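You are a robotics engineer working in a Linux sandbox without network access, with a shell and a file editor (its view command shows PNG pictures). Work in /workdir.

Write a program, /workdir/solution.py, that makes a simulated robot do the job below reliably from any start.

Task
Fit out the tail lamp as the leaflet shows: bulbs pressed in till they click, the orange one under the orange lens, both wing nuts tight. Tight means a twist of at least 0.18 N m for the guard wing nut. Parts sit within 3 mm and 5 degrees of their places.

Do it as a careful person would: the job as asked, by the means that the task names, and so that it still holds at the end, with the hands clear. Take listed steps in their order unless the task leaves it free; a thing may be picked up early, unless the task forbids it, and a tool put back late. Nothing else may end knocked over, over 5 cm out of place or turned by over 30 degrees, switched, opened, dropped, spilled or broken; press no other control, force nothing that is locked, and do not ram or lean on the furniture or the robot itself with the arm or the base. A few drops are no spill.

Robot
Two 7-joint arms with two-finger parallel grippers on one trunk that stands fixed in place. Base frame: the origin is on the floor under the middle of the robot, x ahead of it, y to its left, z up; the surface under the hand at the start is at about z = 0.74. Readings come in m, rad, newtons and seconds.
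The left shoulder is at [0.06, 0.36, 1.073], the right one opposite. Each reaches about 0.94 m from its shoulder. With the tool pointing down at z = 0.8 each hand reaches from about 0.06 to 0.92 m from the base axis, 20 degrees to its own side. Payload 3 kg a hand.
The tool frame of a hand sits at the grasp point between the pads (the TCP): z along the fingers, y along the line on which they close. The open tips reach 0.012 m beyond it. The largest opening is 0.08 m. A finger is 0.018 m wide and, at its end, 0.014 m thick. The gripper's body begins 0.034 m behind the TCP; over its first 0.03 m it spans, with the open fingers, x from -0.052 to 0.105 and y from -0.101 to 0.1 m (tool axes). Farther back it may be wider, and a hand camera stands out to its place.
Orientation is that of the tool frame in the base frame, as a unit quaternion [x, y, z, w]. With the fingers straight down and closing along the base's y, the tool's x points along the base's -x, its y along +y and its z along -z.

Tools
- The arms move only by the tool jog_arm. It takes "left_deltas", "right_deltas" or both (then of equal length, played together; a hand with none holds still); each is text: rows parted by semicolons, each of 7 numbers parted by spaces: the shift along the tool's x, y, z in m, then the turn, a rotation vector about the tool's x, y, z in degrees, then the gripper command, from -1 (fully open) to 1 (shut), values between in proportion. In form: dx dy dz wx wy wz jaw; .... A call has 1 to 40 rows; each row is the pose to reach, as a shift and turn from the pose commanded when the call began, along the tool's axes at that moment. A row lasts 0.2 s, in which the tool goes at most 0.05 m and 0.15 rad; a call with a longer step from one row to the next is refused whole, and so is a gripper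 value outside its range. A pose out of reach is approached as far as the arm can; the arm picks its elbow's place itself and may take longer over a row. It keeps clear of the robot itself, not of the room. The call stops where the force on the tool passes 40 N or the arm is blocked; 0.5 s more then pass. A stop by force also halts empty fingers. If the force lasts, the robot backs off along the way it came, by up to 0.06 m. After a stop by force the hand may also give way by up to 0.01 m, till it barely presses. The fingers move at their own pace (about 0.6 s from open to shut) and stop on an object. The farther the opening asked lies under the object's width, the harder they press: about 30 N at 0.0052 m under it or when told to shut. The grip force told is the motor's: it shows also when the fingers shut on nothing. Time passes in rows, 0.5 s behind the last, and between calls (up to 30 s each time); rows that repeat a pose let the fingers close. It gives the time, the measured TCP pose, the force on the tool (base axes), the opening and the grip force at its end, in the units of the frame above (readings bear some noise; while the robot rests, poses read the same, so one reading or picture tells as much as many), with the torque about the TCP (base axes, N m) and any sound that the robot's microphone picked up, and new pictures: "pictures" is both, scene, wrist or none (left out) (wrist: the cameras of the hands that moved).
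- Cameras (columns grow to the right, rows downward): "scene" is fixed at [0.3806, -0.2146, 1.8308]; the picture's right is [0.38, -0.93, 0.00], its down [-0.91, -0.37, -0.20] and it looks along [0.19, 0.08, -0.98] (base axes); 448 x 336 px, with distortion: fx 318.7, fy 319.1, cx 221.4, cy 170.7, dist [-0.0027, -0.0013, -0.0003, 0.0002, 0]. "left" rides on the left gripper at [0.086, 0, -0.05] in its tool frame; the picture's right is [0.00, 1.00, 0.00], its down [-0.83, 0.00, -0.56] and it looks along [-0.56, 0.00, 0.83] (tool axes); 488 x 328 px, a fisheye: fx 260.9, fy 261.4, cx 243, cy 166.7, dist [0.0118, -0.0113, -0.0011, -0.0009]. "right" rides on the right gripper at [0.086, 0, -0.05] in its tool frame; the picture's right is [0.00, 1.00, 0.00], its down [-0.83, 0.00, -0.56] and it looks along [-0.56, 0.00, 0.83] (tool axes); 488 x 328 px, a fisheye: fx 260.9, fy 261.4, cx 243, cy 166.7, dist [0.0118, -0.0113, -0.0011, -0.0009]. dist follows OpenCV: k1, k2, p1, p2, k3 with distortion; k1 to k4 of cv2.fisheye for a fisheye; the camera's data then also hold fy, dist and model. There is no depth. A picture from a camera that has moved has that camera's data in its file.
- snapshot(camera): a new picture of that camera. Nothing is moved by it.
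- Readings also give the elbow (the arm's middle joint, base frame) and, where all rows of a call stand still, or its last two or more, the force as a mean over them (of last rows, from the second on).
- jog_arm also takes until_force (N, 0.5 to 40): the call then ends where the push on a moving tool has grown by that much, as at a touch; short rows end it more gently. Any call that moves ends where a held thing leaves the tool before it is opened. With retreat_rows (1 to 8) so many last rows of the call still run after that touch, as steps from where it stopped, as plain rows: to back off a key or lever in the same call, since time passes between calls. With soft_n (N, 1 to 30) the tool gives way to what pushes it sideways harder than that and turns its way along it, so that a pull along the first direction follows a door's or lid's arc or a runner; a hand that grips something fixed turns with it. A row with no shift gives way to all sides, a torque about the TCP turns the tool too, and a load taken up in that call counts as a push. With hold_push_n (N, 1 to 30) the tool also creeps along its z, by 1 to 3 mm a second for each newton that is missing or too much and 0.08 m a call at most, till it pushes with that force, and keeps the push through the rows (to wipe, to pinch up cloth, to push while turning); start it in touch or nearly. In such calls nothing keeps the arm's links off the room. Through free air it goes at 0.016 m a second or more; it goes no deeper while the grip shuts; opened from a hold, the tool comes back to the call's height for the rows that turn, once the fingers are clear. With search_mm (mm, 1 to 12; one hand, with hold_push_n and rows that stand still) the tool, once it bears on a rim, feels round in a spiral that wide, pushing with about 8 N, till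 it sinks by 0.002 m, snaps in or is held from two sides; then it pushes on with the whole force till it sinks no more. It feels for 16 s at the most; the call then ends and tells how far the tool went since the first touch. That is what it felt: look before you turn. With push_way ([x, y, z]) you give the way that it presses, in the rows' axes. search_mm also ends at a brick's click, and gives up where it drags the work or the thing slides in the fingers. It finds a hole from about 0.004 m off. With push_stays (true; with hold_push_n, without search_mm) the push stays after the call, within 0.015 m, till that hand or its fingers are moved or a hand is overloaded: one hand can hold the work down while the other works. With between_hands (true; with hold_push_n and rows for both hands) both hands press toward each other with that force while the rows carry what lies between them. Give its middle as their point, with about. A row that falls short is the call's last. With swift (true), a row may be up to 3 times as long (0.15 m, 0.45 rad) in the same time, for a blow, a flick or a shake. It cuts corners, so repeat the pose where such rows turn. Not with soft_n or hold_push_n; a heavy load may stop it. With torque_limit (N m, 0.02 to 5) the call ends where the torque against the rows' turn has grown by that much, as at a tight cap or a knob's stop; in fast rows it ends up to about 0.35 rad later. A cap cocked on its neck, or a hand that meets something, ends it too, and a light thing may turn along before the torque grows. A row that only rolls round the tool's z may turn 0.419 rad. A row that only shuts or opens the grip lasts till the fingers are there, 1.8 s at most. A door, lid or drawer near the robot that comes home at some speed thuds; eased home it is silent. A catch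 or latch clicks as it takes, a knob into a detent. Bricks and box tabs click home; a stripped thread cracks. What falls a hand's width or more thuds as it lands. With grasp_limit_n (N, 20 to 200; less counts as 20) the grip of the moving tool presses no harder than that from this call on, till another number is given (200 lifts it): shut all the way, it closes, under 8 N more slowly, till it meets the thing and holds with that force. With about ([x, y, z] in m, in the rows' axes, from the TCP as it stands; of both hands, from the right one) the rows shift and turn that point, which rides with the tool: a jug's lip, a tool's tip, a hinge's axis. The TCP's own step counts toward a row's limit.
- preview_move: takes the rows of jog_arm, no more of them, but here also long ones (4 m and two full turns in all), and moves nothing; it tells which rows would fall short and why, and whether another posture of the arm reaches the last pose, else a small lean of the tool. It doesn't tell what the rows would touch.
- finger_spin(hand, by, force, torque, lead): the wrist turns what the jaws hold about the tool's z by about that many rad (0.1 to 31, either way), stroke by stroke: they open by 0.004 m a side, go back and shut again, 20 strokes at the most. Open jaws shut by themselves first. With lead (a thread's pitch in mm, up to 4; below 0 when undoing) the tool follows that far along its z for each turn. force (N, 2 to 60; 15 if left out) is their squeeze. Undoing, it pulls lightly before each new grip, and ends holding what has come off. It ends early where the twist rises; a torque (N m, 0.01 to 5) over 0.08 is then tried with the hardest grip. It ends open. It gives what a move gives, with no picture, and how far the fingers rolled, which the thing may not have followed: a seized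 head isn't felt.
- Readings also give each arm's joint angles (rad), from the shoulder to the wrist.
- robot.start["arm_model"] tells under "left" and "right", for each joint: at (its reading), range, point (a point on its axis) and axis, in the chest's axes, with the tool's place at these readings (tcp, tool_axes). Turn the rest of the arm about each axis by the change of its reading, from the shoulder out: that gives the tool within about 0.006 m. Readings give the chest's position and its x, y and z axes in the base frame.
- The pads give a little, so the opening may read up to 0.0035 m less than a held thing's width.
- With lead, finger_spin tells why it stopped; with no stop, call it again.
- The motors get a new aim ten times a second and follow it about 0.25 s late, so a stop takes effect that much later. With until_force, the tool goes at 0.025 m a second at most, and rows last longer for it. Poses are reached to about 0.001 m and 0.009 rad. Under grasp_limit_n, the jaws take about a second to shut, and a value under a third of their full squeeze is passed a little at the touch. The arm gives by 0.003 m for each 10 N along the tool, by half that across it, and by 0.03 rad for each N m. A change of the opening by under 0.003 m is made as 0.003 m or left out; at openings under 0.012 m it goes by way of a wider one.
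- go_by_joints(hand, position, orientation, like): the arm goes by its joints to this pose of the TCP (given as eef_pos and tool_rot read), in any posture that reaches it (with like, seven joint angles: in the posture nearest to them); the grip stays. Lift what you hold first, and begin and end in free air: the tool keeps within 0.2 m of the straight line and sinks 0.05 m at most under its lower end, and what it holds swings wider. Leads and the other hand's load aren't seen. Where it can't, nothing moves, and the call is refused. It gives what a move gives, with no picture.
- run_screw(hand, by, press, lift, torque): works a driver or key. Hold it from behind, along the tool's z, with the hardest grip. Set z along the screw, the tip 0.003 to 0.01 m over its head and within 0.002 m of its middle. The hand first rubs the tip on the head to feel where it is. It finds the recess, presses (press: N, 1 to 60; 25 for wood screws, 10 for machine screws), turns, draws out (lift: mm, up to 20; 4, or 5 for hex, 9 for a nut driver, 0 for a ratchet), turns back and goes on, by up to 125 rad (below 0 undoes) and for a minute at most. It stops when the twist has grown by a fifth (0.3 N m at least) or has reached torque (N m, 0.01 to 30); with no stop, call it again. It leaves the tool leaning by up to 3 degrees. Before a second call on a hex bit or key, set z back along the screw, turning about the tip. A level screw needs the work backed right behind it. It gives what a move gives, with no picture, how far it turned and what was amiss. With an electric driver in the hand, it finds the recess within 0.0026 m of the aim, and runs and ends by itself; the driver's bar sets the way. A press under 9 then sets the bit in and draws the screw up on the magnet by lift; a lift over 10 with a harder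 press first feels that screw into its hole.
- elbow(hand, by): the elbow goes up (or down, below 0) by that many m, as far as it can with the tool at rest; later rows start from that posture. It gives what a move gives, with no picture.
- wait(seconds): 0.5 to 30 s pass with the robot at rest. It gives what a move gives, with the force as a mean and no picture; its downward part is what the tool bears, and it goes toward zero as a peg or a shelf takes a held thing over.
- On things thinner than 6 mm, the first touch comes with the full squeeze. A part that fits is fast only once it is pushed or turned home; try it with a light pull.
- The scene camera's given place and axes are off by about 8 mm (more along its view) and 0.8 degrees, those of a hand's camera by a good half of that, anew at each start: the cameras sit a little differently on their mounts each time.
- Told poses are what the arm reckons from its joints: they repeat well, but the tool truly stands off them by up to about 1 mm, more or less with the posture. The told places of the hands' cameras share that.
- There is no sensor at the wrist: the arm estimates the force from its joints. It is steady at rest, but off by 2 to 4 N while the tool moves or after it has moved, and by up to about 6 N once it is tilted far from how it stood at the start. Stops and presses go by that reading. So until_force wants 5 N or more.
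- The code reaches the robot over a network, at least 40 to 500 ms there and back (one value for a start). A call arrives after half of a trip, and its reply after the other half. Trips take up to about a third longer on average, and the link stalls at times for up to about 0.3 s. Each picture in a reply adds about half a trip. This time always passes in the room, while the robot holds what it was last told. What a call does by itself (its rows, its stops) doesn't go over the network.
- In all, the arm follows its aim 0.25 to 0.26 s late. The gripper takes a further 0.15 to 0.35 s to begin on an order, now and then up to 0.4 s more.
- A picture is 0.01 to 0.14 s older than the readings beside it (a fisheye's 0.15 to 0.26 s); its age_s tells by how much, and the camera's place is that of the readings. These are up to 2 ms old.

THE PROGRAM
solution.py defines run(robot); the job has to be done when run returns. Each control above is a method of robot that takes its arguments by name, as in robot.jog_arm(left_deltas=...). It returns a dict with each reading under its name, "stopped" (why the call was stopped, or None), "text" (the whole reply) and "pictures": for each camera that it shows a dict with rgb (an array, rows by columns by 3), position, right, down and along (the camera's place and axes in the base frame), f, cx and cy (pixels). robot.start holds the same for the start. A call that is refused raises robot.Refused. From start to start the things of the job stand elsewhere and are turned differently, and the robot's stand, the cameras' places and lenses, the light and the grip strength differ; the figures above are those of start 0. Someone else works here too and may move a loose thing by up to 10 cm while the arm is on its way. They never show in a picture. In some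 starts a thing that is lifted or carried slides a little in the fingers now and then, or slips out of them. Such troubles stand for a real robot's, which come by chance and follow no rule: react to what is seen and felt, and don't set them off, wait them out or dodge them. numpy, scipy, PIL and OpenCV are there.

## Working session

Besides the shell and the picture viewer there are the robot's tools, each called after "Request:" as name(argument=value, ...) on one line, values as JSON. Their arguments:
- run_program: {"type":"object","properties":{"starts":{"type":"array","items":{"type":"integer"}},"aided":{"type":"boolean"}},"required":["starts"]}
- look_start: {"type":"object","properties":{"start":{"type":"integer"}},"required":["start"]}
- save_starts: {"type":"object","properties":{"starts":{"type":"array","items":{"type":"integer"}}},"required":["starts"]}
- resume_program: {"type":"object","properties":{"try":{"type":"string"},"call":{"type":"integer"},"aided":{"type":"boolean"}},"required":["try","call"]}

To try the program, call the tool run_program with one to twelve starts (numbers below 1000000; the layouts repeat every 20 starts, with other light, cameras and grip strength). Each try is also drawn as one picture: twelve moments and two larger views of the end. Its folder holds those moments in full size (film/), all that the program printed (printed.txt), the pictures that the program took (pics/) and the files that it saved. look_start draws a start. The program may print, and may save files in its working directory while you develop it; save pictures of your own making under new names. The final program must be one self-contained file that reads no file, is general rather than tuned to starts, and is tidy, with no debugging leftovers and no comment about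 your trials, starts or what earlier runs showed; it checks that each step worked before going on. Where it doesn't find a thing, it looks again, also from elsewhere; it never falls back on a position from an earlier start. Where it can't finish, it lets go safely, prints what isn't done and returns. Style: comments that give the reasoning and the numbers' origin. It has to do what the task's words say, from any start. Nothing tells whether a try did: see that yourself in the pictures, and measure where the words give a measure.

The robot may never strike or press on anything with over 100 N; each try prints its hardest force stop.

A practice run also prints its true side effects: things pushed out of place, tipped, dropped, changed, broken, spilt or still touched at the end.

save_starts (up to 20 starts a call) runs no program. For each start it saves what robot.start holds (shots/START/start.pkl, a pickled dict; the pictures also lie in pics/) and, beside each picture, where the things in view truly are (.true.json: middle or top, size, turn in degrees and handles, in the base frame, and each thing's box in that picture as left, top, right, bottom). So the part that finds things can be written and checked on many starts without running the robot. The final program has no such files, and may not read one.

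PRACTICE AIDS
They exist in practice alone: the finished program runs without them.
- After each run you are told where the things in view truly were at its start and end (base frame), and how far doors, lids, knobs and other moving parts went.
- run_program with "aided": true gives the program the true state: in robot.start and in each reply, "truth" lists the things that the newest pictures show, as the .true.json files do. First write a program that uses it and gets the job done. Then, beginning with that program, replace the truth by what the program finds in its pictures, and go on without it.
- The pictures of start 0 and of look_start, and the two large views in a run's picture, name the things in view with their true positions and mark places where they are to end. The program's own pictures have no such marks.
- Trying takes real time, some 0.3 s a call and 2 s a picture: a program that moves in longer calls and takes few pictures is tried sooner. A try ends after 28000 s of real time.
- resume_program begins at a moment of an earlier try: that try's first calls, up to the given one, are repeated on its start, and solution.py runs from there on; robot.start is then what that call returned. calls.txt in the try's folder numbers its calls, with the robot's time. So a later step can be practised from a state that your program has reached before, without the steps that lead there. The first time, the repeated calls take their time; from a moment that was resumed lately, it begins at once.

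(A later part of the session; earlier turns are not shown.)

```bash
cd /workdir && ls -la . src dev && wc -l src/*.py && cat src/a_base.py src/c_hand.py
```

```text
.:
total 216
drwxr-xr-x  9 agent agent  4096 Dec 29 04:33 .
drwxr-xr-x 22 root  root   4096 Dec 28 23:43 ..
-rw-r--r--  1 agent agent  1711 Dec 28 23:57 cal0.py
-rw-r--r--  1 agent agent   443 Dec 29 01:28 crops.py
drwxr-xr-x  5 agent agent  4096 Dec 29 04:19 dev
-rw-r--r--  1 agent agent   293 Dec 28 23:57 fix0.pkl
-rw-r--r--  1 agent agent   112 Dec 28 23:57 lp.py
-rw-r--r--  1 agent agent  2149 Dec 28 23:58 m0.py
-rw-r--r--  1 agent agent  1848 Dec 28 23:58 m1.py
-rw-r--r--  1 agent agent   381 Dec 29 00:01 m2.py
-rw-r--r--  1 agent agent   363 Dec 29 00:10 m3.py
-rw-r--r--  1 agent agent   541 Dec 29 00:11 m4.py
-rw-r--r--  1 agent agent   773 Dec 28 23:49 mont.py
drwxr-xr-x  2 agent agent  4096 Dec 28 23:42 pics
drwxr-xr-x 49 agent agent  4096 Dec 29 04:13 runs
drwxr-xr-x 22 agent agent  4096 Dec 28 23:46 shots
-rw-r--r--  1 agent agent 85894 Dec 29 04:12 solution.py
drwxr-xr-x  2 agent agent  4096 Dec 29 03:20 src
drwxr-xr-x  3 agent agent  4096 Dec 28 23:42 start0
-rw-r--r--  1 agent agent   865 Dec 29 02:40 t1.py
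-rw-r--r--  1 agent agent   817 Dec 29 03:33 t10.py
-rw-r--r--  1 agent agent  1165 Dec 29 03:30 t11.py
-rw-r--r--  1 agent agent  3723 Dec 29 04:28 t12.py
-rw-r--r--  1 agent agent  1445 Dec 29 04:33 t13.py
-rw-r--r--  1 agent agent   623 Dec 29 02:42 t2.py
-rw-r--r--  1 agent agent  1271 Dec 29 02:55 t3.py
-rw-r--r--  1 agent agent  1095 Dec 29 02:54 t4.py
-rw-r--r--  1 agent agent   361 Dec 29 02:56 t5.py
-rw-r--r--  1 agent agent   386 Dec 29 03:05 t6.py
-rw-r--r--  1 agent agent   804 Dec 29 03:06 t7.py
-rw-r--r--  1 agent agent   234 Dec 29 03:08 t8.py
-rw-r--r--  1 agent agent   792 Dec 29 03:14 t9.py
-rw-r--r--  1 agent agent   801 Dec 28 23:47 truth.py
drwxr-xr-x  2 agent agent  4096 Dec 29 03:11 v

dev:
total 84
drwxr-xr-x 5 agent agent 4096 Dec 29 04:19 .
drwxr-xr-x 9 agent agent 4096 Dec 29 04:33 ..
-rw-r--r-- 1 agent agent  503 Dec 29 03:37 all.py
-rw-r--r-- 1 agent agent 1638 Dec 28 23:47 base0.py
-rw-r--r-- 1 agent agent 3869 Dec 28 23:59 base1.py
-rwxr-xr-x 1 agent agent  265 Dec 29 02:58 build.sh
-rw-r--r-- 1 agent agent  230 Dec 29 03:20 bulbs.py
-rw-r--r-- 1 agent agent 1838 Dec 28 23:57 cam0.py
-rw-r--r-- 1 agent agent 2640 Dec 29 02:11 collect.py
-rw-r--r-- 1 agent agent 1493 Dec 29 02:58 e1.py
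-rw-r--r-- 1 agent agent  496 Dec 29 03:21 e2.py
-rw-r--r-- 1 agent agent  337 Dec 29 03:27 e3.py
-rw-r--r-- 1 agent agent 1614 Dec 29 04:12 e4.py
-rw-r--r-- 1 agent agent   17 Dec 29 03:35 full.py
-rw-r--r-- 1 agent agent 3973 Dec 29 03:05 ld.py
-rw-r--r-- 1 agent agent 7198 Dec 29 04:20 rec.py
drwxr-xr-x 2 agent agent 4096 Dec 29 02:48 src_v1
drwxr-xr-x 2 agent agent 4096 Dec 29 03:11 src_v2
drwxr-xr-x 2 agent agent 4096 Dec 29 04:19 src_v3
-rw-r--r-- 1 agent agent  158 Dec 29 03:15 sub.py

src:
total 108
drwxr-xr-x 2 agent agent  4096 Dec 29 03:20 .
drwxr-xr-x 9 agent agent  4096 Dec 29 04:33 ..
-rw-r--r-- 1 agent agent  4611 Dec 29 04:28 a_base.py
-rw-r--r-- 1 agent agent  4890 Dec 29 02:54 ba_view.py
-rw-r--r-- 1 agent agent 11667 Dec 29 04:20 bb_parts.py
-rw-r--r-- 1 agent agent 10354 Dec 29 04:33 c_hand.py
-rw-r--r-- 1 agent agent  4392 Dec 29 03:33 d_lamp.py
-rw-r--r-- 1 agent agent  7129 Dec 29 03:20 e_bench.py
-rw-r--r-- 1 agent agent  7915 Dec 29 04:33 f_grasps.py
-rw-r--r-- 1 agent agent 14322 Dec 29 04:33 g_worker.py
-rw-r--r-- 1 agent agent 14051 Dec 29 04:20 h_steps.py
-rw-r--r-- 1 agent agent   737 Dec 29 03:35 z_run.py
  128 src/a_base.py
  101 src/ba_view.py
  228 src/bb_parts.py
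  212 src/c_hand.py
   93 src/d_lamp.py
  127 src/e_bench.py
  143 src/f_grasps.py
  250 src/g_worker.py
  302 src/h_steps.py
   13 src/z_run.py
 1597 total
"""Fit out the tail lamp in the leaflet's order: bulbs, reflector bowls, lenses, guard, wing nuts."""
from contextlib import suppress
from dataclasses import dataclass
from functools import cached_property, lru_cache
from itertools import chain, islice, product

import cv2
import numpy as np
from scipy.optimize import least_squares
from scipy.spatial.transform import Rotation

# ------------------------------------------------------------------------------------------------
# Geometry. Lengths are in metres and angles in degrees.
# ------------------------------------------------------------------------------------------------

MM = 0.001
X, Y, Z = np.eye(3)
DOWN = np.diag([-1.0, 1.0, -1.0])  # fingers straight down, camera on the robot's side


def unit(v):
    return np.asarray(v, float) / max(np.linalg.norm(v), 1e-12)


def turn(axis, degrees):
    return Rotation.from_rotvec(np.radians(degrees) * unit(axis)).as_matrix()


def way(degrees):
    """The level direction with this bearing."""
    return turn(Z, degrees)[:, 0]


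def bearing(v):
    return np.degrees(np.arctan2(v[1], v[0]))


def angle_between(a, b):
    return np.degrees(np.arccos(np.clip(unit(a) @ unit(b), -1, 1)))


def wrap(degrees, period=360):
    return (degrees + period / 2) % period - period / 2


def frame(x, z):
    """The axes whose z is as given and whose x lies nearest to the one given."""
    z = unit(z)
    x = unit(x - z * (x @ z))
    return np.column_stack([x, np.cross(z, x), z])


def tool(yaw, lean=0.0, toward=0.0):
    """DOWN turned by yaw, then leant so that the fingers point that far toward a bearing."""
    return turn(way(toward - 90), lean) @ turn(Z, yaw) @ DOWN


def level_distance(a, b):
    return np.hypot(a[0] - b[0], a[1] - b[1])


def at_height(point, z):
    return np.array([point[0], point[1], z])


@dataclass(eq=False)
class Block:
    """A box whose edges along its own z are rounded; fully rounded, it is a cylinder."""
    centre: np.ndarray
    axes: np.ndarray
    half: np.ndarray
    rounding: float = 0.0

    def placed(self, origin, axes):
        return Block(origin + axes @ self.centre, axes @ self.axes, self.half, self.rounding)

    def grown(self, margin):
        return Block(self.centre, self.axes, self.half + margin, self.rounding)

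    def distance(self, points):
        """From the points to the block; below 0 inside it."""
        q = np.abs((points - self.centre) @ self.axes) - self.half
        x, y = q[..., 0] + self.rounding, q[..., 1] + self.rounding
        side = np.hypot(np.maximum(x, 0), np.maximum(y, 0)) + np.minimum(np.maximum(x, y), 0) - self.rounding
        end = q[..., 2]
        return np.hypot(np.maximum(side, 0), np.maximum(end, 0)) + np.minimum(np.maximum(side, end), 0)

    def crossed(self, origin, rays):
        """Which of the rays (3 by n) from the origin meet the box."""
        start = (origin - self.centre) @ self.axes
        rate = 1 / (self.axes.T.astype(np.float32) @ rays + 1e-12)
        middle = rate * -start[:, None].astype(np.float32)
        spread = np.abs(rate) * self.half[:, None].astype(np.float32)
        return np.maximum((middle - spread).max(0), 0) < (middle + spread).min(0)

    def skin(self, step):
        """Points all over the surface, about a step apart."""
        lines = [np.linspace(-h, h, int(np.ceil(2 * h / step)) + 1) for h in self.half]
        local = np.stack(np.meshgrid(*lines), -1).reshape(-1, 3)
        local = local[np.isclose(np.abs(local), self.half).any(1)]
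        core = np.clip(local[:, :2], self.rounding - self.half[:2], self.half[:2] - self.rounding)
        out = local[:, :2] - core
        local[:, :2] = core + out * np.minimum(1, self.rounding / (np.hypot(*out.T) + 1e-12))[:, None]
        return self.centre + local @ self.axes.T


def block(xs, ys, zs, rounding=0):
    """A block from its bounds in mm."""
    bounds = np.array([xs, ys, zs]) * MM
    return Block(bounds.mean(1), np.eye(3), np.ptp(bounds, axis=1) / 2, rounding * MM)


def distances(points, blocks, cap):
    """From each point to the nearest block, up to the cap."""
    flat = points.reshape(-1, 3)
    nearest = np.full(len(flat), cap)
    for b in blocks:
        bound, near = np.abs(b.axes) @ b.half + cap, np.arange(len(flat))
        for axis in (2, 1, 0):
            near = near[np.abs(flat[near, axis] - b.centre[axis]) < bound[axis]]
        nearest[near] = np.minimum(nearest[near], b.distance(flat[near]))
    return nearest.reshape(points.shape[:-1])


class Trouble(Exception):
    """One attempt at a step went wrong; the step looks again and may be tried anew."""


# ------------------------------------------------------------------------------------------------
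# Arms
# ------------------------------------------------------------------------------------------------

# The hand's shape in its tool frame: the gripper's body, a bracket, the camera and the wrist.
BODY_BLOCKS = [block((-20, 20), (-102, 102), (-110, -34)), block((-52, -20), (-16, 16), (-80, -45)),
               block((20, 112), (-13, 13), (-85, -50)), block((-48, 48), (-48, 48), (-230, -110), 48)]
FINGERTIP = 0.012  # beyond the TCP


def finger_blocks(opening):
    """Both fingers in the tool frame; each slants outward from its pad up to the body."""
    w = opening / MM / 2
    return [block((-x, x), (side * (w + inner), side * (w + outer)), zs) for side in (1, -1)
            for x, inner, outer, zs in ((9, 0, 14, (-8, 12)), (10, 3, 20, (-17, -8)), (11, 6, 27, (-34, -17)))]


def sighting(point, distance, axes):
    """The pose with these axes that has the point in the middle of the hand's picture."""
    return point - axes @ (CAMERA_AT + CAMERA_ALONG * distance), axes


class Hand:
    """One arm with its gripper and camera. A pose is (TCP, tool axes) in the base frame."""

    def __init__(self, robot, readings, name):
        self.robot, self.readings, self.name = robot, readings, name
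        self.side = 1 if name == "left" else -1
        self.chest = np.array(readings["chest position"])
        self.model = {key: np.array(value) for key, value in readings["arm_model"][name].items()}
        self.shoulder = self.chest + self.model["point"][0]
        self.opening = self.width  # the opening last asked for
        self.held = None  # the part in the fingers, told in the tool frame
        self.heard = ""  # the sounds during this hand's moves
        # Set by calibration: the camera's seat and colour cast, and what this arm tells too much.
        self.mount, self.dark_grey, self.bias = np.zeros(6), np.ones(3), np.zeros(3)

    def read(self, key):
        return self.readings[f"{self.name}_{key}"]

    @property
    def tcp(self):
        return self.read("eef_pos") - self.bias

    @property
    def axes(self):
        return Rotation.from_quat(self.read("tool_rot")).as_matrix()

    @property
    def width(self):
        return self.read("gripper_width")

    @property
    def blocks(self):
        return [b.placed(self.tcp, self.axes) for b in finger_blocks(self.width) + BODY_BLOCKS]

    def outward(self, point):
        return bearing(point - self.shoulder)

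    def easy_yaw(self, point):
        """The yaw at which the last joint stands in the middle of its range of 328 degrees."""
        return self.outward(point) - 45 * self.side

    def lean_and_yaw(self, point, axes):
        """Splits an orientation; the yaw is unwrapped so that no turn runs through the joint's stop."""
        hinge = np.cross(-Z, axes[:, 2])
        lean = unit(hinge) * np.arctan2(np.linalg.norm(hinge), -axes[2, 2])
        yaw = bearing(Rotation.from_rotvec(-lean).as_matrix() @ axes @ DOWN[:, 0])
        easy = self.easy_yaw(point)
        return lean, easy + wrap(yaw - easy)

    def wring(self, point, axes):
        """How far the last joint stands from the middle of its range in this pose."""
        return abs(self.lean_and_yaw(point, axes)[1] - self.easy_yaw(point))

    def within_reach(self, point, axes):
        """A quick test, from the arm's model.

        The wrist lies 0.21 m behind the TCP and 0.088 m off the tool's axis. Upper arm and forearm
        are 0.327 and 0.393 m long, and the forearm's own axis dips 12 degrees more. Fingers that point
        farther outward than that axis would make the wrist flip over.
        """
        back = point - 0.21 * axes[:, 2] - self.shoulder
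        wrist = back - 0.088 * unit(back - axes[:, 2] * (back @ axes[:, 2]))
        span = np.linalg.norm(wrist)
        if not 0.2 < span < 0.711:
            return False
        dip = np.degrees(np.arccos((span ** 2 + 0.393 ** 2 - 0.327 ** 2) / (2 * span * 0.393))) + 12
        lean = np.degrees(np.arctan2(axes[:, 2] @ way(bearing(wrist)), -axes[2, 2]))
        return lean < angle_between(wrist, -Z) - dip + 5 and self.wring(point, axes) < 154

    def pose_at(self, joints):
        """The pose at these joint angles (rad), by the robot's own model of the arm."""
        model = self.model
        point, axes = model["tcp"], model["tool_axes"].T
        spins = Rotation.from_rotvec(model["axis"] * (joints - model["at"])[:, None]).as_matrix()
        for pivot, spin in zip(model["point"][::-1], spins[::-1]):
            point, axes = pivot + spin @ (point - pivot), spin @ axes
        return self.chest + point - self.bias, axes

    def posture(self, pose):
        """The joint angles for this pose, with the elbow straight up or nearly so; None if there are none."""
        point, axes = pose

        def misses(joints):
            at, turned_to = self.pose_at(joints)
            return np.r_[at - point, 0.1 * (turned_to - axes).ravel(), 0.002 * joints[2]]

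        outward, (low, high) = self.outward(point), self.model["range"].T
        yaw = self.lean_and_yaw(point, axes)[1]
        guess = np.radians([-self.side * outward, 20, 0, 115, 0, 45, self.side * (yaw - outward)])
        fit = least_squares(misses, np.clip(guess, low + 0.1, high - 0.1), bounds=(low + 0.05, high - 0.05), ftol=1e-4)
        return fit.x if np.abs(fit.fun[:-1]).max() < MM and abs(fit.x[2]) < 0.5 else None

    def swing_to(self, pose, joints):
        """Goes by the joints. Straight moves alone let the elbow drift, till it meets the wall or a joint its stop."""
        point, axes = pose
        stopped = self.call(self.robot.go_by_joints, hand=self.name, position=(point + self.bias).tolist(),
                            orientation=Rotation.from_matrix(axes).as_quat().tolist(), like=joints.tolist())
        if stopped:
            raise Trouble(f"the {self.name} hand did not get where it was sent ({stopped})")

    def steps(self, poses, stride=0.045, swing=8.0):
        """Cuts the way through the poses into rows of at most this stride and swing."""
        rows, (p0, r0) = [], (self.tcp, self.axes)
        for p1, r1 in poses:
            (lean0, yaw0), (lean1, yaw1) = self.lean_and_yaw(p0, r0), self.lean_and_yaw(p1, r1)
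            angle = np.degrees(np.linalg.norm(lean1 - lean0)) + abs(yaw1 - yaw0)
            count = int(max(1, np.ceil(np.linalg.norm(p1 - p0) / stride), np.ceil(angle / swing)))
            for f in np.arange(1, count + 1) / count:
                lean = Rotation.from_rotvec(lean0 + f * (lean1 - lean0)).as_matrix()
                rows.append((p0 + f * (p1 - p0), lean @ tool(yaw0 + f * (yaw1 - yaw0))))
            p0, r0 = p1, r1
        return rows

    def deltas(self, rows):
        p0, r0 = self.tcp, self.axes
        jaw = np.clip(1 - self.opening / 0.04, -1, 1)
        numbers = [[*(r0.T @ (p - p0)), *Rotation.from_matrix(r0.T @ r).as_rotvec(degrees=True), jaw]
                   for p, r in rows]
        return {f"{self.name}_deltas": ";".join(" ".join(f"{v:.5f}" for v in row) for row in numbers)}

    def call(self, control, **arguments):
        """One call; tells why it was stopped ('' if it wasn't)."""
        width = self.width
        try:
            reply = control(**arguments)
        except self.robot.Refused as refusal:
            raise Trouble(f"a move was refused: {refusal}")
        self.readings.clear()
        self.readings.update(reply)
        self.heard += str(reply.get("heard") or "")
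        stopped = reply["stopped"] or ""
        if self.held and ("left the tool" in stopped or self.width < 0.4 * width):
            name, self.held = self.held.kind.name, None
            raise Trouble(f"the {name} slipped out of the {self.name} hand")
        return stopped

    def play(self, rows, **options):
        for first in range(0, len(rows), 40):
            stopped = self.call(self.robot.jog_arm, **self.deltas(rows[first:first + 40]), **options)
            if stopped:
                return stopped
        return ""

    def move(self, *poses, stride=0.045):
        """Goes through free air. Each pose is told twice, so that the arm doesn't cut the corner."""
        stopped = self.play(self.steps([pose for pose in poses for _ in range(2)], stride))
        if stopped or np.linalg.norm(self.tcp - poses[-1][0]) > 0.012:
            raise Trouble(f"the {self.name} hand did not get where it was sent ({stopped or 'out of reach'})")

    def shift(self, by, stride=0.02):
        self.move((self.tcp + by, self.axes), stride=stride)

    def roll(self, point, axes, degrees, swing=22.0, **options):
        """From this pose, turns about the tool's z alone, which may go faster than other turns."""
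        angles = np.linspace(0, degrees, int(np.ceil(abs(degrees) / swing)) + 1)[1:]
        rows = self.steps([(point, axes)], 0.007) + [(point, axes @ turn(Z, angle)) for angle in angles]
        return self.play(rows, **options)

    def home_in(self, pose):
        """The joints stick a little, so the arm lands up to a millimetre off; it is sent again if so."""
        for _ in range(4):
            if np.linalg.norm(self.tcp - pose[0]) < 0.6 * MM:
                return
            self.play(self.steps([pose, pose]))

    def feel(self, pose, force=8, stride=0.004):
        """Goes slowly toward the pose till it touches; tells how far short it stopped."""
        self.play(self.steps([pose], stride), until_force=force)
        return np.linalg.norm(self.tcp - pose[0])

    def stand(self, rows=1, **options):
        """Rows that don't move, for the grip or for the robot's own ways of pressing."""
        row = f"0 0 0 0 0 0 {np.clip(1 - self.opening / 0.04, -1, 1):.4f}"
        return self.call(self.robot.jog_arm, **{f"{self.name}_deltas": ";".join([row] * rows)}, **options)

    def shut(self, force):
        self.opening = 0.0
        self.stand(grasp_limit_n=force)

    def open(self, opening):
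        self.held, self.opening = None, opening
        self.stand()

    def look(self):
        """A new picture, with the hand's own fingers and body masked."""
        view = View(self.robot.snapshot(camera=self.name)["pictures"][self.name], self.mount, self.dark_grey, self.bias)
        view.hide([b.grown(2 * MM) for b in self.blocks[:7]])
        return view
```

```bash
cd /workdir && cat src/f_grasps.py src/g_worker.py
```

```text
# ------------------------------------------------------------------------------------------------
# Grasps: the ways to take each kind of part, and the room that the hand needs for them
# ------------------------------------------------------------------------------------------------

@dataclass(eq=False)
class Grasp:
    tcp: np.ndarray
    axes: np.ndarray
    opening: float  # on the way in and out
    width: float  # that the jaws read when shut on the part
    cost: float = 0.0
    slack: float = 2.5 * MM  # by how much that reading may be off
    feel: float = 0.0  # how much deeper the fingers may go, to rest on what is under them
    attitude: np.ndarray = None  # how the hand is to lean when it lays the part down, if not as it took it

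    @property
    def pose(self):
        return self.tcp, self.axes

    def backed_off(self, distance):
        return self.tcp - distance * self.axes[:, 2], self.axes


def round_grasps(part, direct):
    """Across the top of a bowl or lens. The pads take 8 mm of a bowl's wall, and stay above a lens's flange."""
    rise, width = (0.015, 0.057) if part.kind is BOWL else (0.0105, 0.056)
    ups = [part.axes[:, 2]] if direct else [part.axes[:, 2], Z]
    for up, yaw, lean in product(ups, range(0, 360, 15), (0, 8) if direct else (0, 12, 24)):
        axes = frame(way(yaw), -up) @ turn(Y, -lean)
        for opening, extra in ((0.070, 0), (0.064, 1)):
            yield Grasp(part.centre + rise * part.axes[:, 2], axes, opening, width, lean / 4 + extra)


def bulb_grasps(part, direct):
    """A direct grasp takes the collar's end, camera toward the blade, and leaves the dome to the other hand."""
    dome = part.axes[:, 2]
    level = unit(at_height(dome, 0))
    ways = [(frame(-dome, -Z + dome * dome[2]), (-6, -9))]
    if not direct:
        ways = [(frame(side * level, -Z), (-9, -3, 3, 9, 15)) for side in (1, -1)]
    for axes, alongs in ways:
        for along, roll, rise, opening in product(alongs, (0, 12, -12, 24, -24), (6, 8), (28, 25)):
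            rolled = axes @ turn(X, roll)
            cost = abs(roll) / 8 + (rise - 6) / 2 + (28 - opening) / 3 + abs(along - (-6 if direct else 3)) / 6
            yield Grasp(part.centre + (along * dome - rise * rolled[:, 2]) * MM, rolled, opening * MM, 0.019, cost)
    if direct:
        return
    for side, aside in product((90, -90), (0, 3, -3)):
        axes = frame(turn(Z, side) @ level, -Z)  # end to end, for a bulb that lies against something
        yield Grasp(part.centre + (aside * axes[:, 0] + 5 * Z) * MM, axes, 0.054, 0.045, 6 + abs(aside) / 3, 5 * MM)
    # A bulb wedged between things is pinched by the very tips, which hold till 3 mm over its axis.
    for side, along, roll, rise in product((1, -1), (-6, 3, 9), (0, 12, -12), (13, 15.5)):
        axes = frame(side * dome, -Z + dome * dome[2]) @ turn(X, roll)
        cost = 4 + abs(roll) / 8 + (rise - 13) + abs(along - 3) / 6
        yield Grasp(part.centre + (along * dome - rise * axes[:, 2]) * MM, axes, 0.026, 0.018, cost, 3.5 * MM, 3 * MM)


def guard_grasps(part, direct):
    """By the middle of its bar, 14 by 6 mm. A leaning hand reaches farther, but lets the guard rock."""
    for side, lean in product((1, -1), (0,) if direct else range(10, 40, 3)):
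        across = unit(part.axes[:, 0] * part.axes[0, 0])
        axes = turn(np.cross(across, Z), lean) @ frame(side * np.cross(Z, across), -Z)
        width = 0.0136 if direct else 0.0155
        yield Grasp(part.at([0, 0, 0.016]) - 0.004 * axes[:, 2], axes, 0.028, width, lean / 10)


def nut_grasps(part, direct):
    """Only a standing nut can be taken to its stud, by the flats of its wings.

    A nut that lies level is taken by its wing tips and stood up: the hand leans 24 degrees one way
    to take it and 48 the other way to set it down, as far as the table lets it. A nut that lies in
    any other way is first laid level.
    """
    ground = max(part.hull[:, 2].min(), BOARD_Z if part.centre[2] > BOARD_Z + 3 * MM else TABLE_Z)
    wings, flat = unit(at_height(part.axes[:, 2], 0)), part.axes[:, 1] * np.sign(part.axes[2, 1])
    levelling = turn(np.cross(flat, Z), angle_between(flat, Z))
    if part.tilt < 30:
        for side in (1, -1):
            yield Grasp(part.centre + 0.013 * Z, frame(side * part.axes[:, 0], -Z), 0.016, 0.003)
    if part.tilt < 30 or direct:
        return

    def reaching(point, axes):
        """The TCP that has the point in line with the fingers, whose lowest edge is 1 mm over the ground."""
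        height = ground + MM + 0.009 * abs(axes[2, 0]) - FINGERTIP * axes[2, 2]
        return point + axes[:, 2] * (height - point[2]) / axes[2, 2]

    if abs(part.axes[2, 0]) < 0.17:  # else one wing tip is too near the ground for the pads
        tips, level = part.at(0.0023 * Z), abs(part.tilt - 90) < 12
        for (opening, extra), side, lean in product(((0.042, 0), (0.037, 1)), (1, -1), (24, 16, 0)):
            axes = frame(side * wings, -Z) @ turn(Y, -lean)
            stands = level and side == 1 and lean > 0
            if stands or lean == 0:
                attitude = axes @ turn(Y, lean + 48) if stands else levelling @ axes
                cost = extra + ((24 - lean) / 4 if stands else 10)
                yield Grasp(reaching(tips - lean / 6 * MM * axes[:, 0], axes), axes, opening, 0.031, cost, 3 * MM, 2 * MM, attitude)
    for yaw, lean, aside in product(bearing(wings) + np.arange(0, 360, 15), (0, 8, 16, 24), (0, 5, -5)):
        axes = frame(way(yaw), -Z) @ turn(Y, -lean)
        span = (part.corners - part.centre) @ axes[:, 1]
        middle = part.centre + axes[:, 1] * (span.max() + span.min()) / 2 + aside * MM * way(yaw)
        askew = abs(wrap(yaw - bearing(wings) - 90, 180))  # best along its axis, between base and wings
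        attitude = levelling @ axes if askew < 20 and abs(part.tilt - 90) < 12 else None
        cost = 11 + lean / 8 + askew / 10 + abs(aside) / 3 + 4 * (attitude is None)
        yield Grasp(reaching(middle, axes), axes, round(np.ptp(span) + 0.009, 3), 0.020, cost, 0.014, 3 * MM, attitude)


def grasps(part, direct):
    """The direct grasps serve to fit the part; the others only to lay it down in a better place."""
    ways = {CLEAR_BULB: bulb_grasps, ORANGE_BULB: bulb_grasps, GUARD: guard_grasps, NUT: nut_grasps}
    return ways.get(part.kind, round_grasps)(part, direct)


@lru_cache
def hand_skin(opening, width):
    """Points on the hand, with the fingers both open and shut, and the extra room that each needs.

    The body meets things far harder than the fingers do, so it keeps farther off.
    """
    fingers = np.vstack([b.skin(0.0045) for b in finger_blocks(opening) + finger_blocks(width)])
    body = np.vstack([b.skin(0.012) for b in BODY_BLOCKS])
    return np.vstack([fingers, body]), np.r_[np.zeros(len(fingers)), np.full(len(body), 5 * MM)]


def room(poses, opening, width, obstacles, cap):
    """The gap between the hand and the nearest obstacle in each of the poses."""
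    points, extra = hand_skin(opening, width)
    placed = np.array([tcp + points @ axes.T for tcp, axes in poses])
    return np.minimum((distances(placed, obstacles, cap + extra.max()) - extra).min(1), cap)


def ranked(hand, options, obstacles, ground):
    """The grasps that this hand can reach and has room for, as (cost, grasp), the best first."""
    scored, ample = [], 6 * MM
    # Fingers may come close to the ground's top at no cost, but not to the board's edge.
    obstacles = obstacles + [b.placed(-ample * Z, np.eye(3)) for b in ground]
    for g in options:
        if hand.within_reach(*g.pose) and room([g.pose], g.opening, g.width, ground, MM)[0] > 0:
            gap = room([g.pose], g.opening, g.width, obstacles, ample)[0]
            if gap > 1.2 * MM:
                scored.append((g.cost + ((ample - gap) / (2 * MM)) ** 2 + (hand.wring(*g.pose) / 120) ** 2, g))
    return sorted(scored, key=lambda pair: pair[0])


# ------------------------------------------------------------------------------------------------
# Moving about the bench: looking, picking up and laying down
# ------------------------------------------------------------------------------------------------

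# Looks at the sockets for calibration: (place along the lamp, distance, yaw, pitch), for the left arm.
CALIBRATION_LOOKS = ((0.11, 0.2, 0, 30), (0.09, 0.17, -90, 5), (-0.08, 0.2, 0, 0), (0, 0.17, 80, 5))
# Looks over the whole bench, from 0.28 m: (x, y in the lamp's frame, pitch).
SURVEY_LOOKS = {"left": ((0, 0.27, 20), (0.14, 0.29, 5), (-0.08, 0.06, 20), (0.15, 0.05, 0)),
                "right": ((0.15, -0.03, 0), (0.12, -0.32, 5), (-0.03, -0.32, 20))}
LANE_X = -0.13  # the strip of table in front of the board, which both hands reach with ease


class Worker:
    def __init__(self, robot):
        self.readings = dict(robot.start)
        self.left, self.right = self.hands = [Hand(robot, self.readings, name) for name in ("left", "right")]
        self.bench, self.calibrated = None, False
        self.rounds = 0  # of troubles so far; looks are varied by it, so that a poor one isn't repeated

    def other(self, hand):
        return self.right if hand is self.left else self.left

    def park(self, hand):
        rest = np.array([0.42, 0.41 * hand.side + (self.bench.lamp.middle[1] if self.bench else 0), 1.0])
        if np.linalg.norm(hand.tcp - rest) > 0.02:
            self.travel(hand, (rest, DOWN), alone=False)

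    def travel(self, hand, pose, alone=True):
        """Goes up, across and down. Across is as low as is clear, so that what slips doesn't fall far."""
        if alone:
            self.park(self.other(hand))
        start, (goal, axes) = hand.tcp, pose
        obstacles = self.bench.obstacles() + self.bench.ground if self.bench else []
        load = hand.held.skin[::3] if hand.held else np.zeros((1, 3))
        for floor in (min(start[2], goal[2]) if self.bench else 1.0) + np.arange(0, 0.25, 0.015):
            up, over = (at_height(start, max(start[2], floor)), hand.axes), (at_height(goal, max(goal[2], floor)), axes)
            joints = hand.posture(over)
            if joints is None:
                raise Trouble(f"the {hand.name} hand can't reach where it is needed")
            swing = [hand.pose_at(q) for q in np.linspace(hand.read("joint angles"), joints, 30)]
            across = [(tcp + (up[0] - start) * (1 - n / 29), rotation) for n, (tcp, rotation) in enumerate(swing)]
            carried = np.array([tcp + load @ rotation.T for tcp, rotation in across])
            if min(distances(carried, obstacles, 0.02).min(),
                   room(across, round(hand.width, 2), round(hand.opening, 2), obstacles, 0.02).min()) > 0.018:
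                break
        if floor > start[2] + MM or (hand.opening > 0 and abs(hand.opening - hand.width) > 0.004):
            hand.move(up)
        hand.swing_to(over, joints)
        if floor > goal[2] + MM:
            hand.move(pose)

    def look(self, hand):
        view = hand.look()
        view.hide([b.grown(0.01) for b in self.other(hand).blocks])
        return view

    def look_at(self, hand, point, distance, yaw, pitch):
        hand.opening = 0.08
        self.travel(hand, sighting(point, distance, turn(Z, yaw) @ turn(Y, pitch) @ DOWN))
        return self.look(hand)

    def find_lamp(self):
        """Finds the lamp and calibrates both cameras on it. The right arm's reckoning sets the frame."""
        for x, y in ((0.6, 0), (0.6, -0.15), (0.5, 0.1), (0.7, 0), (0.45, -0.1)):
            first = self.look_at(self.right, np.array([x, y, SOCKET_Z]), 0.32, 0, 15)
            rough = find_socket_row(first)
            if rough:
                break
        else:
            raise Trouble("the lamp was not found")
        self.bench, lamps = Bench(rough), []
        for hand, views in ((self.right, [first]), (self.left, [])):
            hand.bias = np.zeros(3)
            for y, distance, yaw, pitch in CALIBRATION_LOOKS + ((0, 0.3, 0, 15),) * (not views):
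                point = rough.at(0.01 * (self.rounds % 3), y * hand.side, SOCKET_Z)
                views.append(self.look_at(hand, point, distance, yaw * hand.side, pitch))
            hand.mount, lamp = calibrate(views, rough)
            hand.dark_grey = housing_colour(views, lamp)
            lamps.append(lamp)
        self.left.bias = lamps[1].middle - lamps[0].middle
        self.bench, self.calibrated = Bench(lamps[0]), True

    def survey(self):
        """Looks over the whole bench; after troubles, from other places that reach farther out."""
        spread, farther = ((1, 0), (1.25, 0), (1, -0.1), (0.8, 0.03))[self.rounds % 4]
        views = []
        for hand in sorted(self.hands, key=lambda h: abs(h.tcp[1] - self.bench.lamp.middle[1])):
            for x, y, pitch in SURVEY_LOOKS[hand.name]:
                views.append(self.look_at(hand, self.bench.lamp.at(x + farther, y * spread, BOARD_Z), 0.28, 0, pitch))
        self.bench.update(views, self.bench.lamp.at(0, 0, 0), 0.6)

    def close_views(self, hand, part):
        """Two views from a quarter turn apart, as near and as upright as there is room and reach for."""
        outward, views = hand.outward(part.centre), []
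        sides = sorted((1, -1), key=lambda s: angle_between(hand.axes[:, 0], -way(outward + 45 * s)))
        nearest, spread, swing = (0.2, 0.08, 20) if part.kind is GUARD else (0.15, 0, 45)
        for side in sides:
            yaw = outward + swing * side + (0, -25, 25)[self.rounds % 3]
            point = part.centre + spread * side * unit(part.axes[:, 1] * part.axes[1, 1])
            poses = [sighting(point, nearest + farther, tool(yaw, lean, outward))
                     for farther in (0, 0.03, 0.06, 0.1) for lean in (0, 12, 24, 36)]
            gaps = room(poses, 0.08, 0.08, self.bench.obstacles(), 0.02)
            good = [pose for pose, gap in zip(poses, gaps) if gap > 0.016 and hand.within_reach(*pose)]
            if not good:
                raise Trouble(f"the {hand.name} hand can't look at the {part.kind.name}")
            hand.opening = 0.08
            self.travel(hand, good[0])
            views.append(self.look(hand))
        return views

    def inspect(self, hand, part):
        """Looks closely at a part and its neighbours; gives those that were seen anew."""
        before = list(self.bench.loose)
        self.bench.update(self.close_views(hand, part), part.centre, 0.05)
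        return [p for p in self.bench.loose if p not in before and level_distance(p.centre, part.centre) < 0.06]

    def placing(self, hand, held, width):
        """The hand's best pose for setting the held part on its seat; None if it can't.

        A bulb first only meets its socket. The fingers don't fit into the well beside a bowl, so
        that is let go with their tips 2 mm over the housing.
        """
        seat, options = self.bench.seat(held.kind), []
        overs = (9.6,) if held.kind in BULBS else (16, 18, 20, 23) if held.kind is BOWL else (0,)
        for over, yaw in product(overs, range(0, 360, 15 if held.kind in (BOWL, *LENSES) else 180)):
            axes = turn(Z, yaw) @ seat.axes @ held.axes.T
            tcp = seat.centre + over * MM * Z - axes @ held.centre
            cost = angle_between(axes[:, 0], hand.axes[:, 0]) / 180 + 2 * over
            options.append(Grasp(tcp, axes, round(width + 0.009, 3), round(width, 3), cost))
        return next((g for _, g in ranked(hand, options, self.bench.obstacles(), self.bench.ground)), None)

    def plans(self, parts, hands):
        """Ways to go on, the best first, as (direct, hand, part, grasp).

        Either a part is taken so that one of these hands can fit it, or it is first moved to a
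        better place, or else a neighbour is moved out of its way.
        """
        neighbours = [p for p in self.bench.loose
                      if p not in parts and any(distances(q.skin, p.blocks, 0.05).min() < 0.03 for q in parts)]
        for direct, candidates, takers in ((True, parts, hands), (False, parts, self.hands), (False, neighbours, self.hands)):
            options = []
            for part, hand in product(candidates, takers):
                across = max(0, hand.side * (self.bench.lamp.middle[1] - part.centre[1])) / 0.1
                good = ranked(hand, grasps(part, direct), self.bench.obstacles([part]), self.bench.ground)
                options += [(cost + across, hand, part, grasp) for cost, grasp in good[:8]]
            for _, hand, part, grasp in sorted(options, key=lambda option: option[0]):
                needs_seat = direct and part.kind not in (*BULBS, NUT)
                if not needs_seat or self.placing(hand, part.within(*grasp.pose), grasp.width):
                    yield direct, hand, part, grasp

    def fetch(self, kinds, hands):
        """Takes up a part so that one of these hands can fit it, and gives that hand.

        The easiest part goes first, which makes room round the others. A hand takes only what its
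        own camera has seen from close by.
        """
        inspected = {}
        for _ in range(16):
            if not any(p.kind in kinds for p in self.bench.loose):
                self.survey()
            parts = [p for p in self.bench.loose if p.kind in kinds]
            if not parts:
                raise Trouble(f"no {kinds[0].name} is in sight")
            for direct, hand, part, grasp in self.plans(parts, hands):
                if hand.posture(grasp.pose) is not None:
                    break
            else:
                part = next((p for p in parts if p not in inspected), None)
                if part is None:
                    raise Trouble(f"there is no room to take the {parts[0].kind.name}")
                hand = self.left if part.centre[1] > 0 else self.right
            if inspected.get(part) is not hand:
                inspected.update({p: hand for p in self.inspect(hand, part)})
                continue
            self.pick(hand, part, grasp)
            if direct:
                return hand
            self.lay_down(hand, hands[0] if len(hands) == 1 else hand, grasp.attitude)
            inspected = {}
        raise Trouble(f"the {kinds[0].name} could not be brought to lie well")

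    def pick(self, hand, part, grasp):
        hand.opening = grasp.opening
        self.travel(hand, grasp.backed_off(0.04))
        hand.home_in(grasp.backed_off(0.04))
        # A last look, since someone may have moved the part while the arm was on its way.
        view = self.look(hand)
        again = refine(part, [view], (0.01, 0.01, 0.001, 3, 3, 20))
        if again.match < 0.35 or np.linalg.norm(again.centre - part.centre) > 3.5 * MM:
            self.bench.loose.remove(part)
            raise Trouble(f"the {part.kind.name} is no longer where it was seen")
        short = hand.feel(grasp.backed_off(-grasp.feel), force=7 if grasp.feel else 10) - grasp.feel
        if short > 3 * MM:
            raise Trouble(f"the fingers met something {short / MM:.0f} mm over the {part.kind.name}")
        hand.shut(part.kind.grip)
        if abs(hand.width - grasp.width) > grasp.slack:
            raise Trouble(f"the grip on the {part.kind.name} reads {hand.width / MM:.1f} mm")
        # The pads have centred and squared the part between them.
        hand.held = part.within(hand.tcp, grasp.axes)
        hand.held.centre[1] = part.within(*grasp.pose).centre[1]
        self.bench.loose.remove(part)
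        hand.shift(0.03 * Z)

    def lower(self, hand, pose, beyond=2 * MM, start=0.02):
        """Lowers the held part till it touches; tells how far over the pose that was."""
        tcp, axes = pose
        self.travel(hand, (tcp + start * Z, axes))
        hand.home_in((tcp + start * Z, axes))
        hand.feel((tcp - beyond * Z, axes), stride=0.003)
        return hand.tcp[2] - tcp[2]

    def let_go(self, hand, spread=0.009):
        hand.open(min(0.08, hand.width + spread))
        hand.shift(-0.04 * hand.axes[:, 2])

    def free_spots(self, hand, attitude):
        """Poses in which the hand can lay its part on the lane."""
        held, width, obstacles = hand.held, round(hand.width, 3), self.bench.obstacles()
        opening = round(width + 0.01, 3)
        points, extra = hand_skin(opening, width)
        yaws = np.array([90, -90]) - bearing(attitude @ held.axes[:, 1]) if held.kind is GUARD else range(0, 360, 20)
        for axes in (turn(Z, yaw) @ attitude for yaw in yaws):
            hanging = held.placed(np.zeros(3), axes)
            lowest, skin = min(hanging.hull[:, 2].min(), (points @ axes[2] - extra).min()), hanging.skin[::5]
            for x, y in product((LANE_X, LANE_X - 0.05, LANE_X - 0.1), np.arange(-0.24, 0.33, 0.04)):
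                tcp = self.bench.lamp.at(x, y, TABLE_Z) - at_height(hanging.centre, lowest)
                if hand.within_reach(tcp, axes) and min(level_distance(tcp, h.shoulder) for h in self.hands) > 0.38:
                    gap = distances(skin + tcp, obstacles, 0.04).min()
                    cost = (0.04 - gap) * 60 + level_distance(tcp, hand.tcp) * 5 + (hand.wring(tcp, axes) / 150) ** 2
                    if gap > 0.015:
                        yield Grasp(tcp, axes, opening, width, cost)

    def lay_down(self, hand, next_hand, attitude=None):
        """Lays the held part on a free spot, if it can so that the next hand has a good grasp of it there."""
        obstacles = self.bench.obstacles()
        spots = sorted(self.free_spots(hand, hand.axes if attitude is None else attitude), key=lambda spot: spot.cost)

        def handy(spot):
            part = hand.held.placed(*spot.pose)
            first = list(islice(chain(grasps(part, True), grasps(part, False)), 2))
            return any(cost < first[0].cost + 1.5 for cost, _ in ranked(next_hand, first, obstacles, self.bench.ground))

        for spot in chain(filter(handy, spots), spots):
            if any(cost < spot.cost + 2 for cost, _ in ranked(hand, [spot], obstacles, [])) and hand.posture(spot.pose) is not None:
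                self.lower(hand, spot.pose, beyond=0.0)
                self.bench.loose.append(hand.held.placed(hand.tcp, hand.axes))
                return self.let_go(hand, 0.01)
        raise Trouble(f"there is no free spot for the {hand.held.kind.name}")
```

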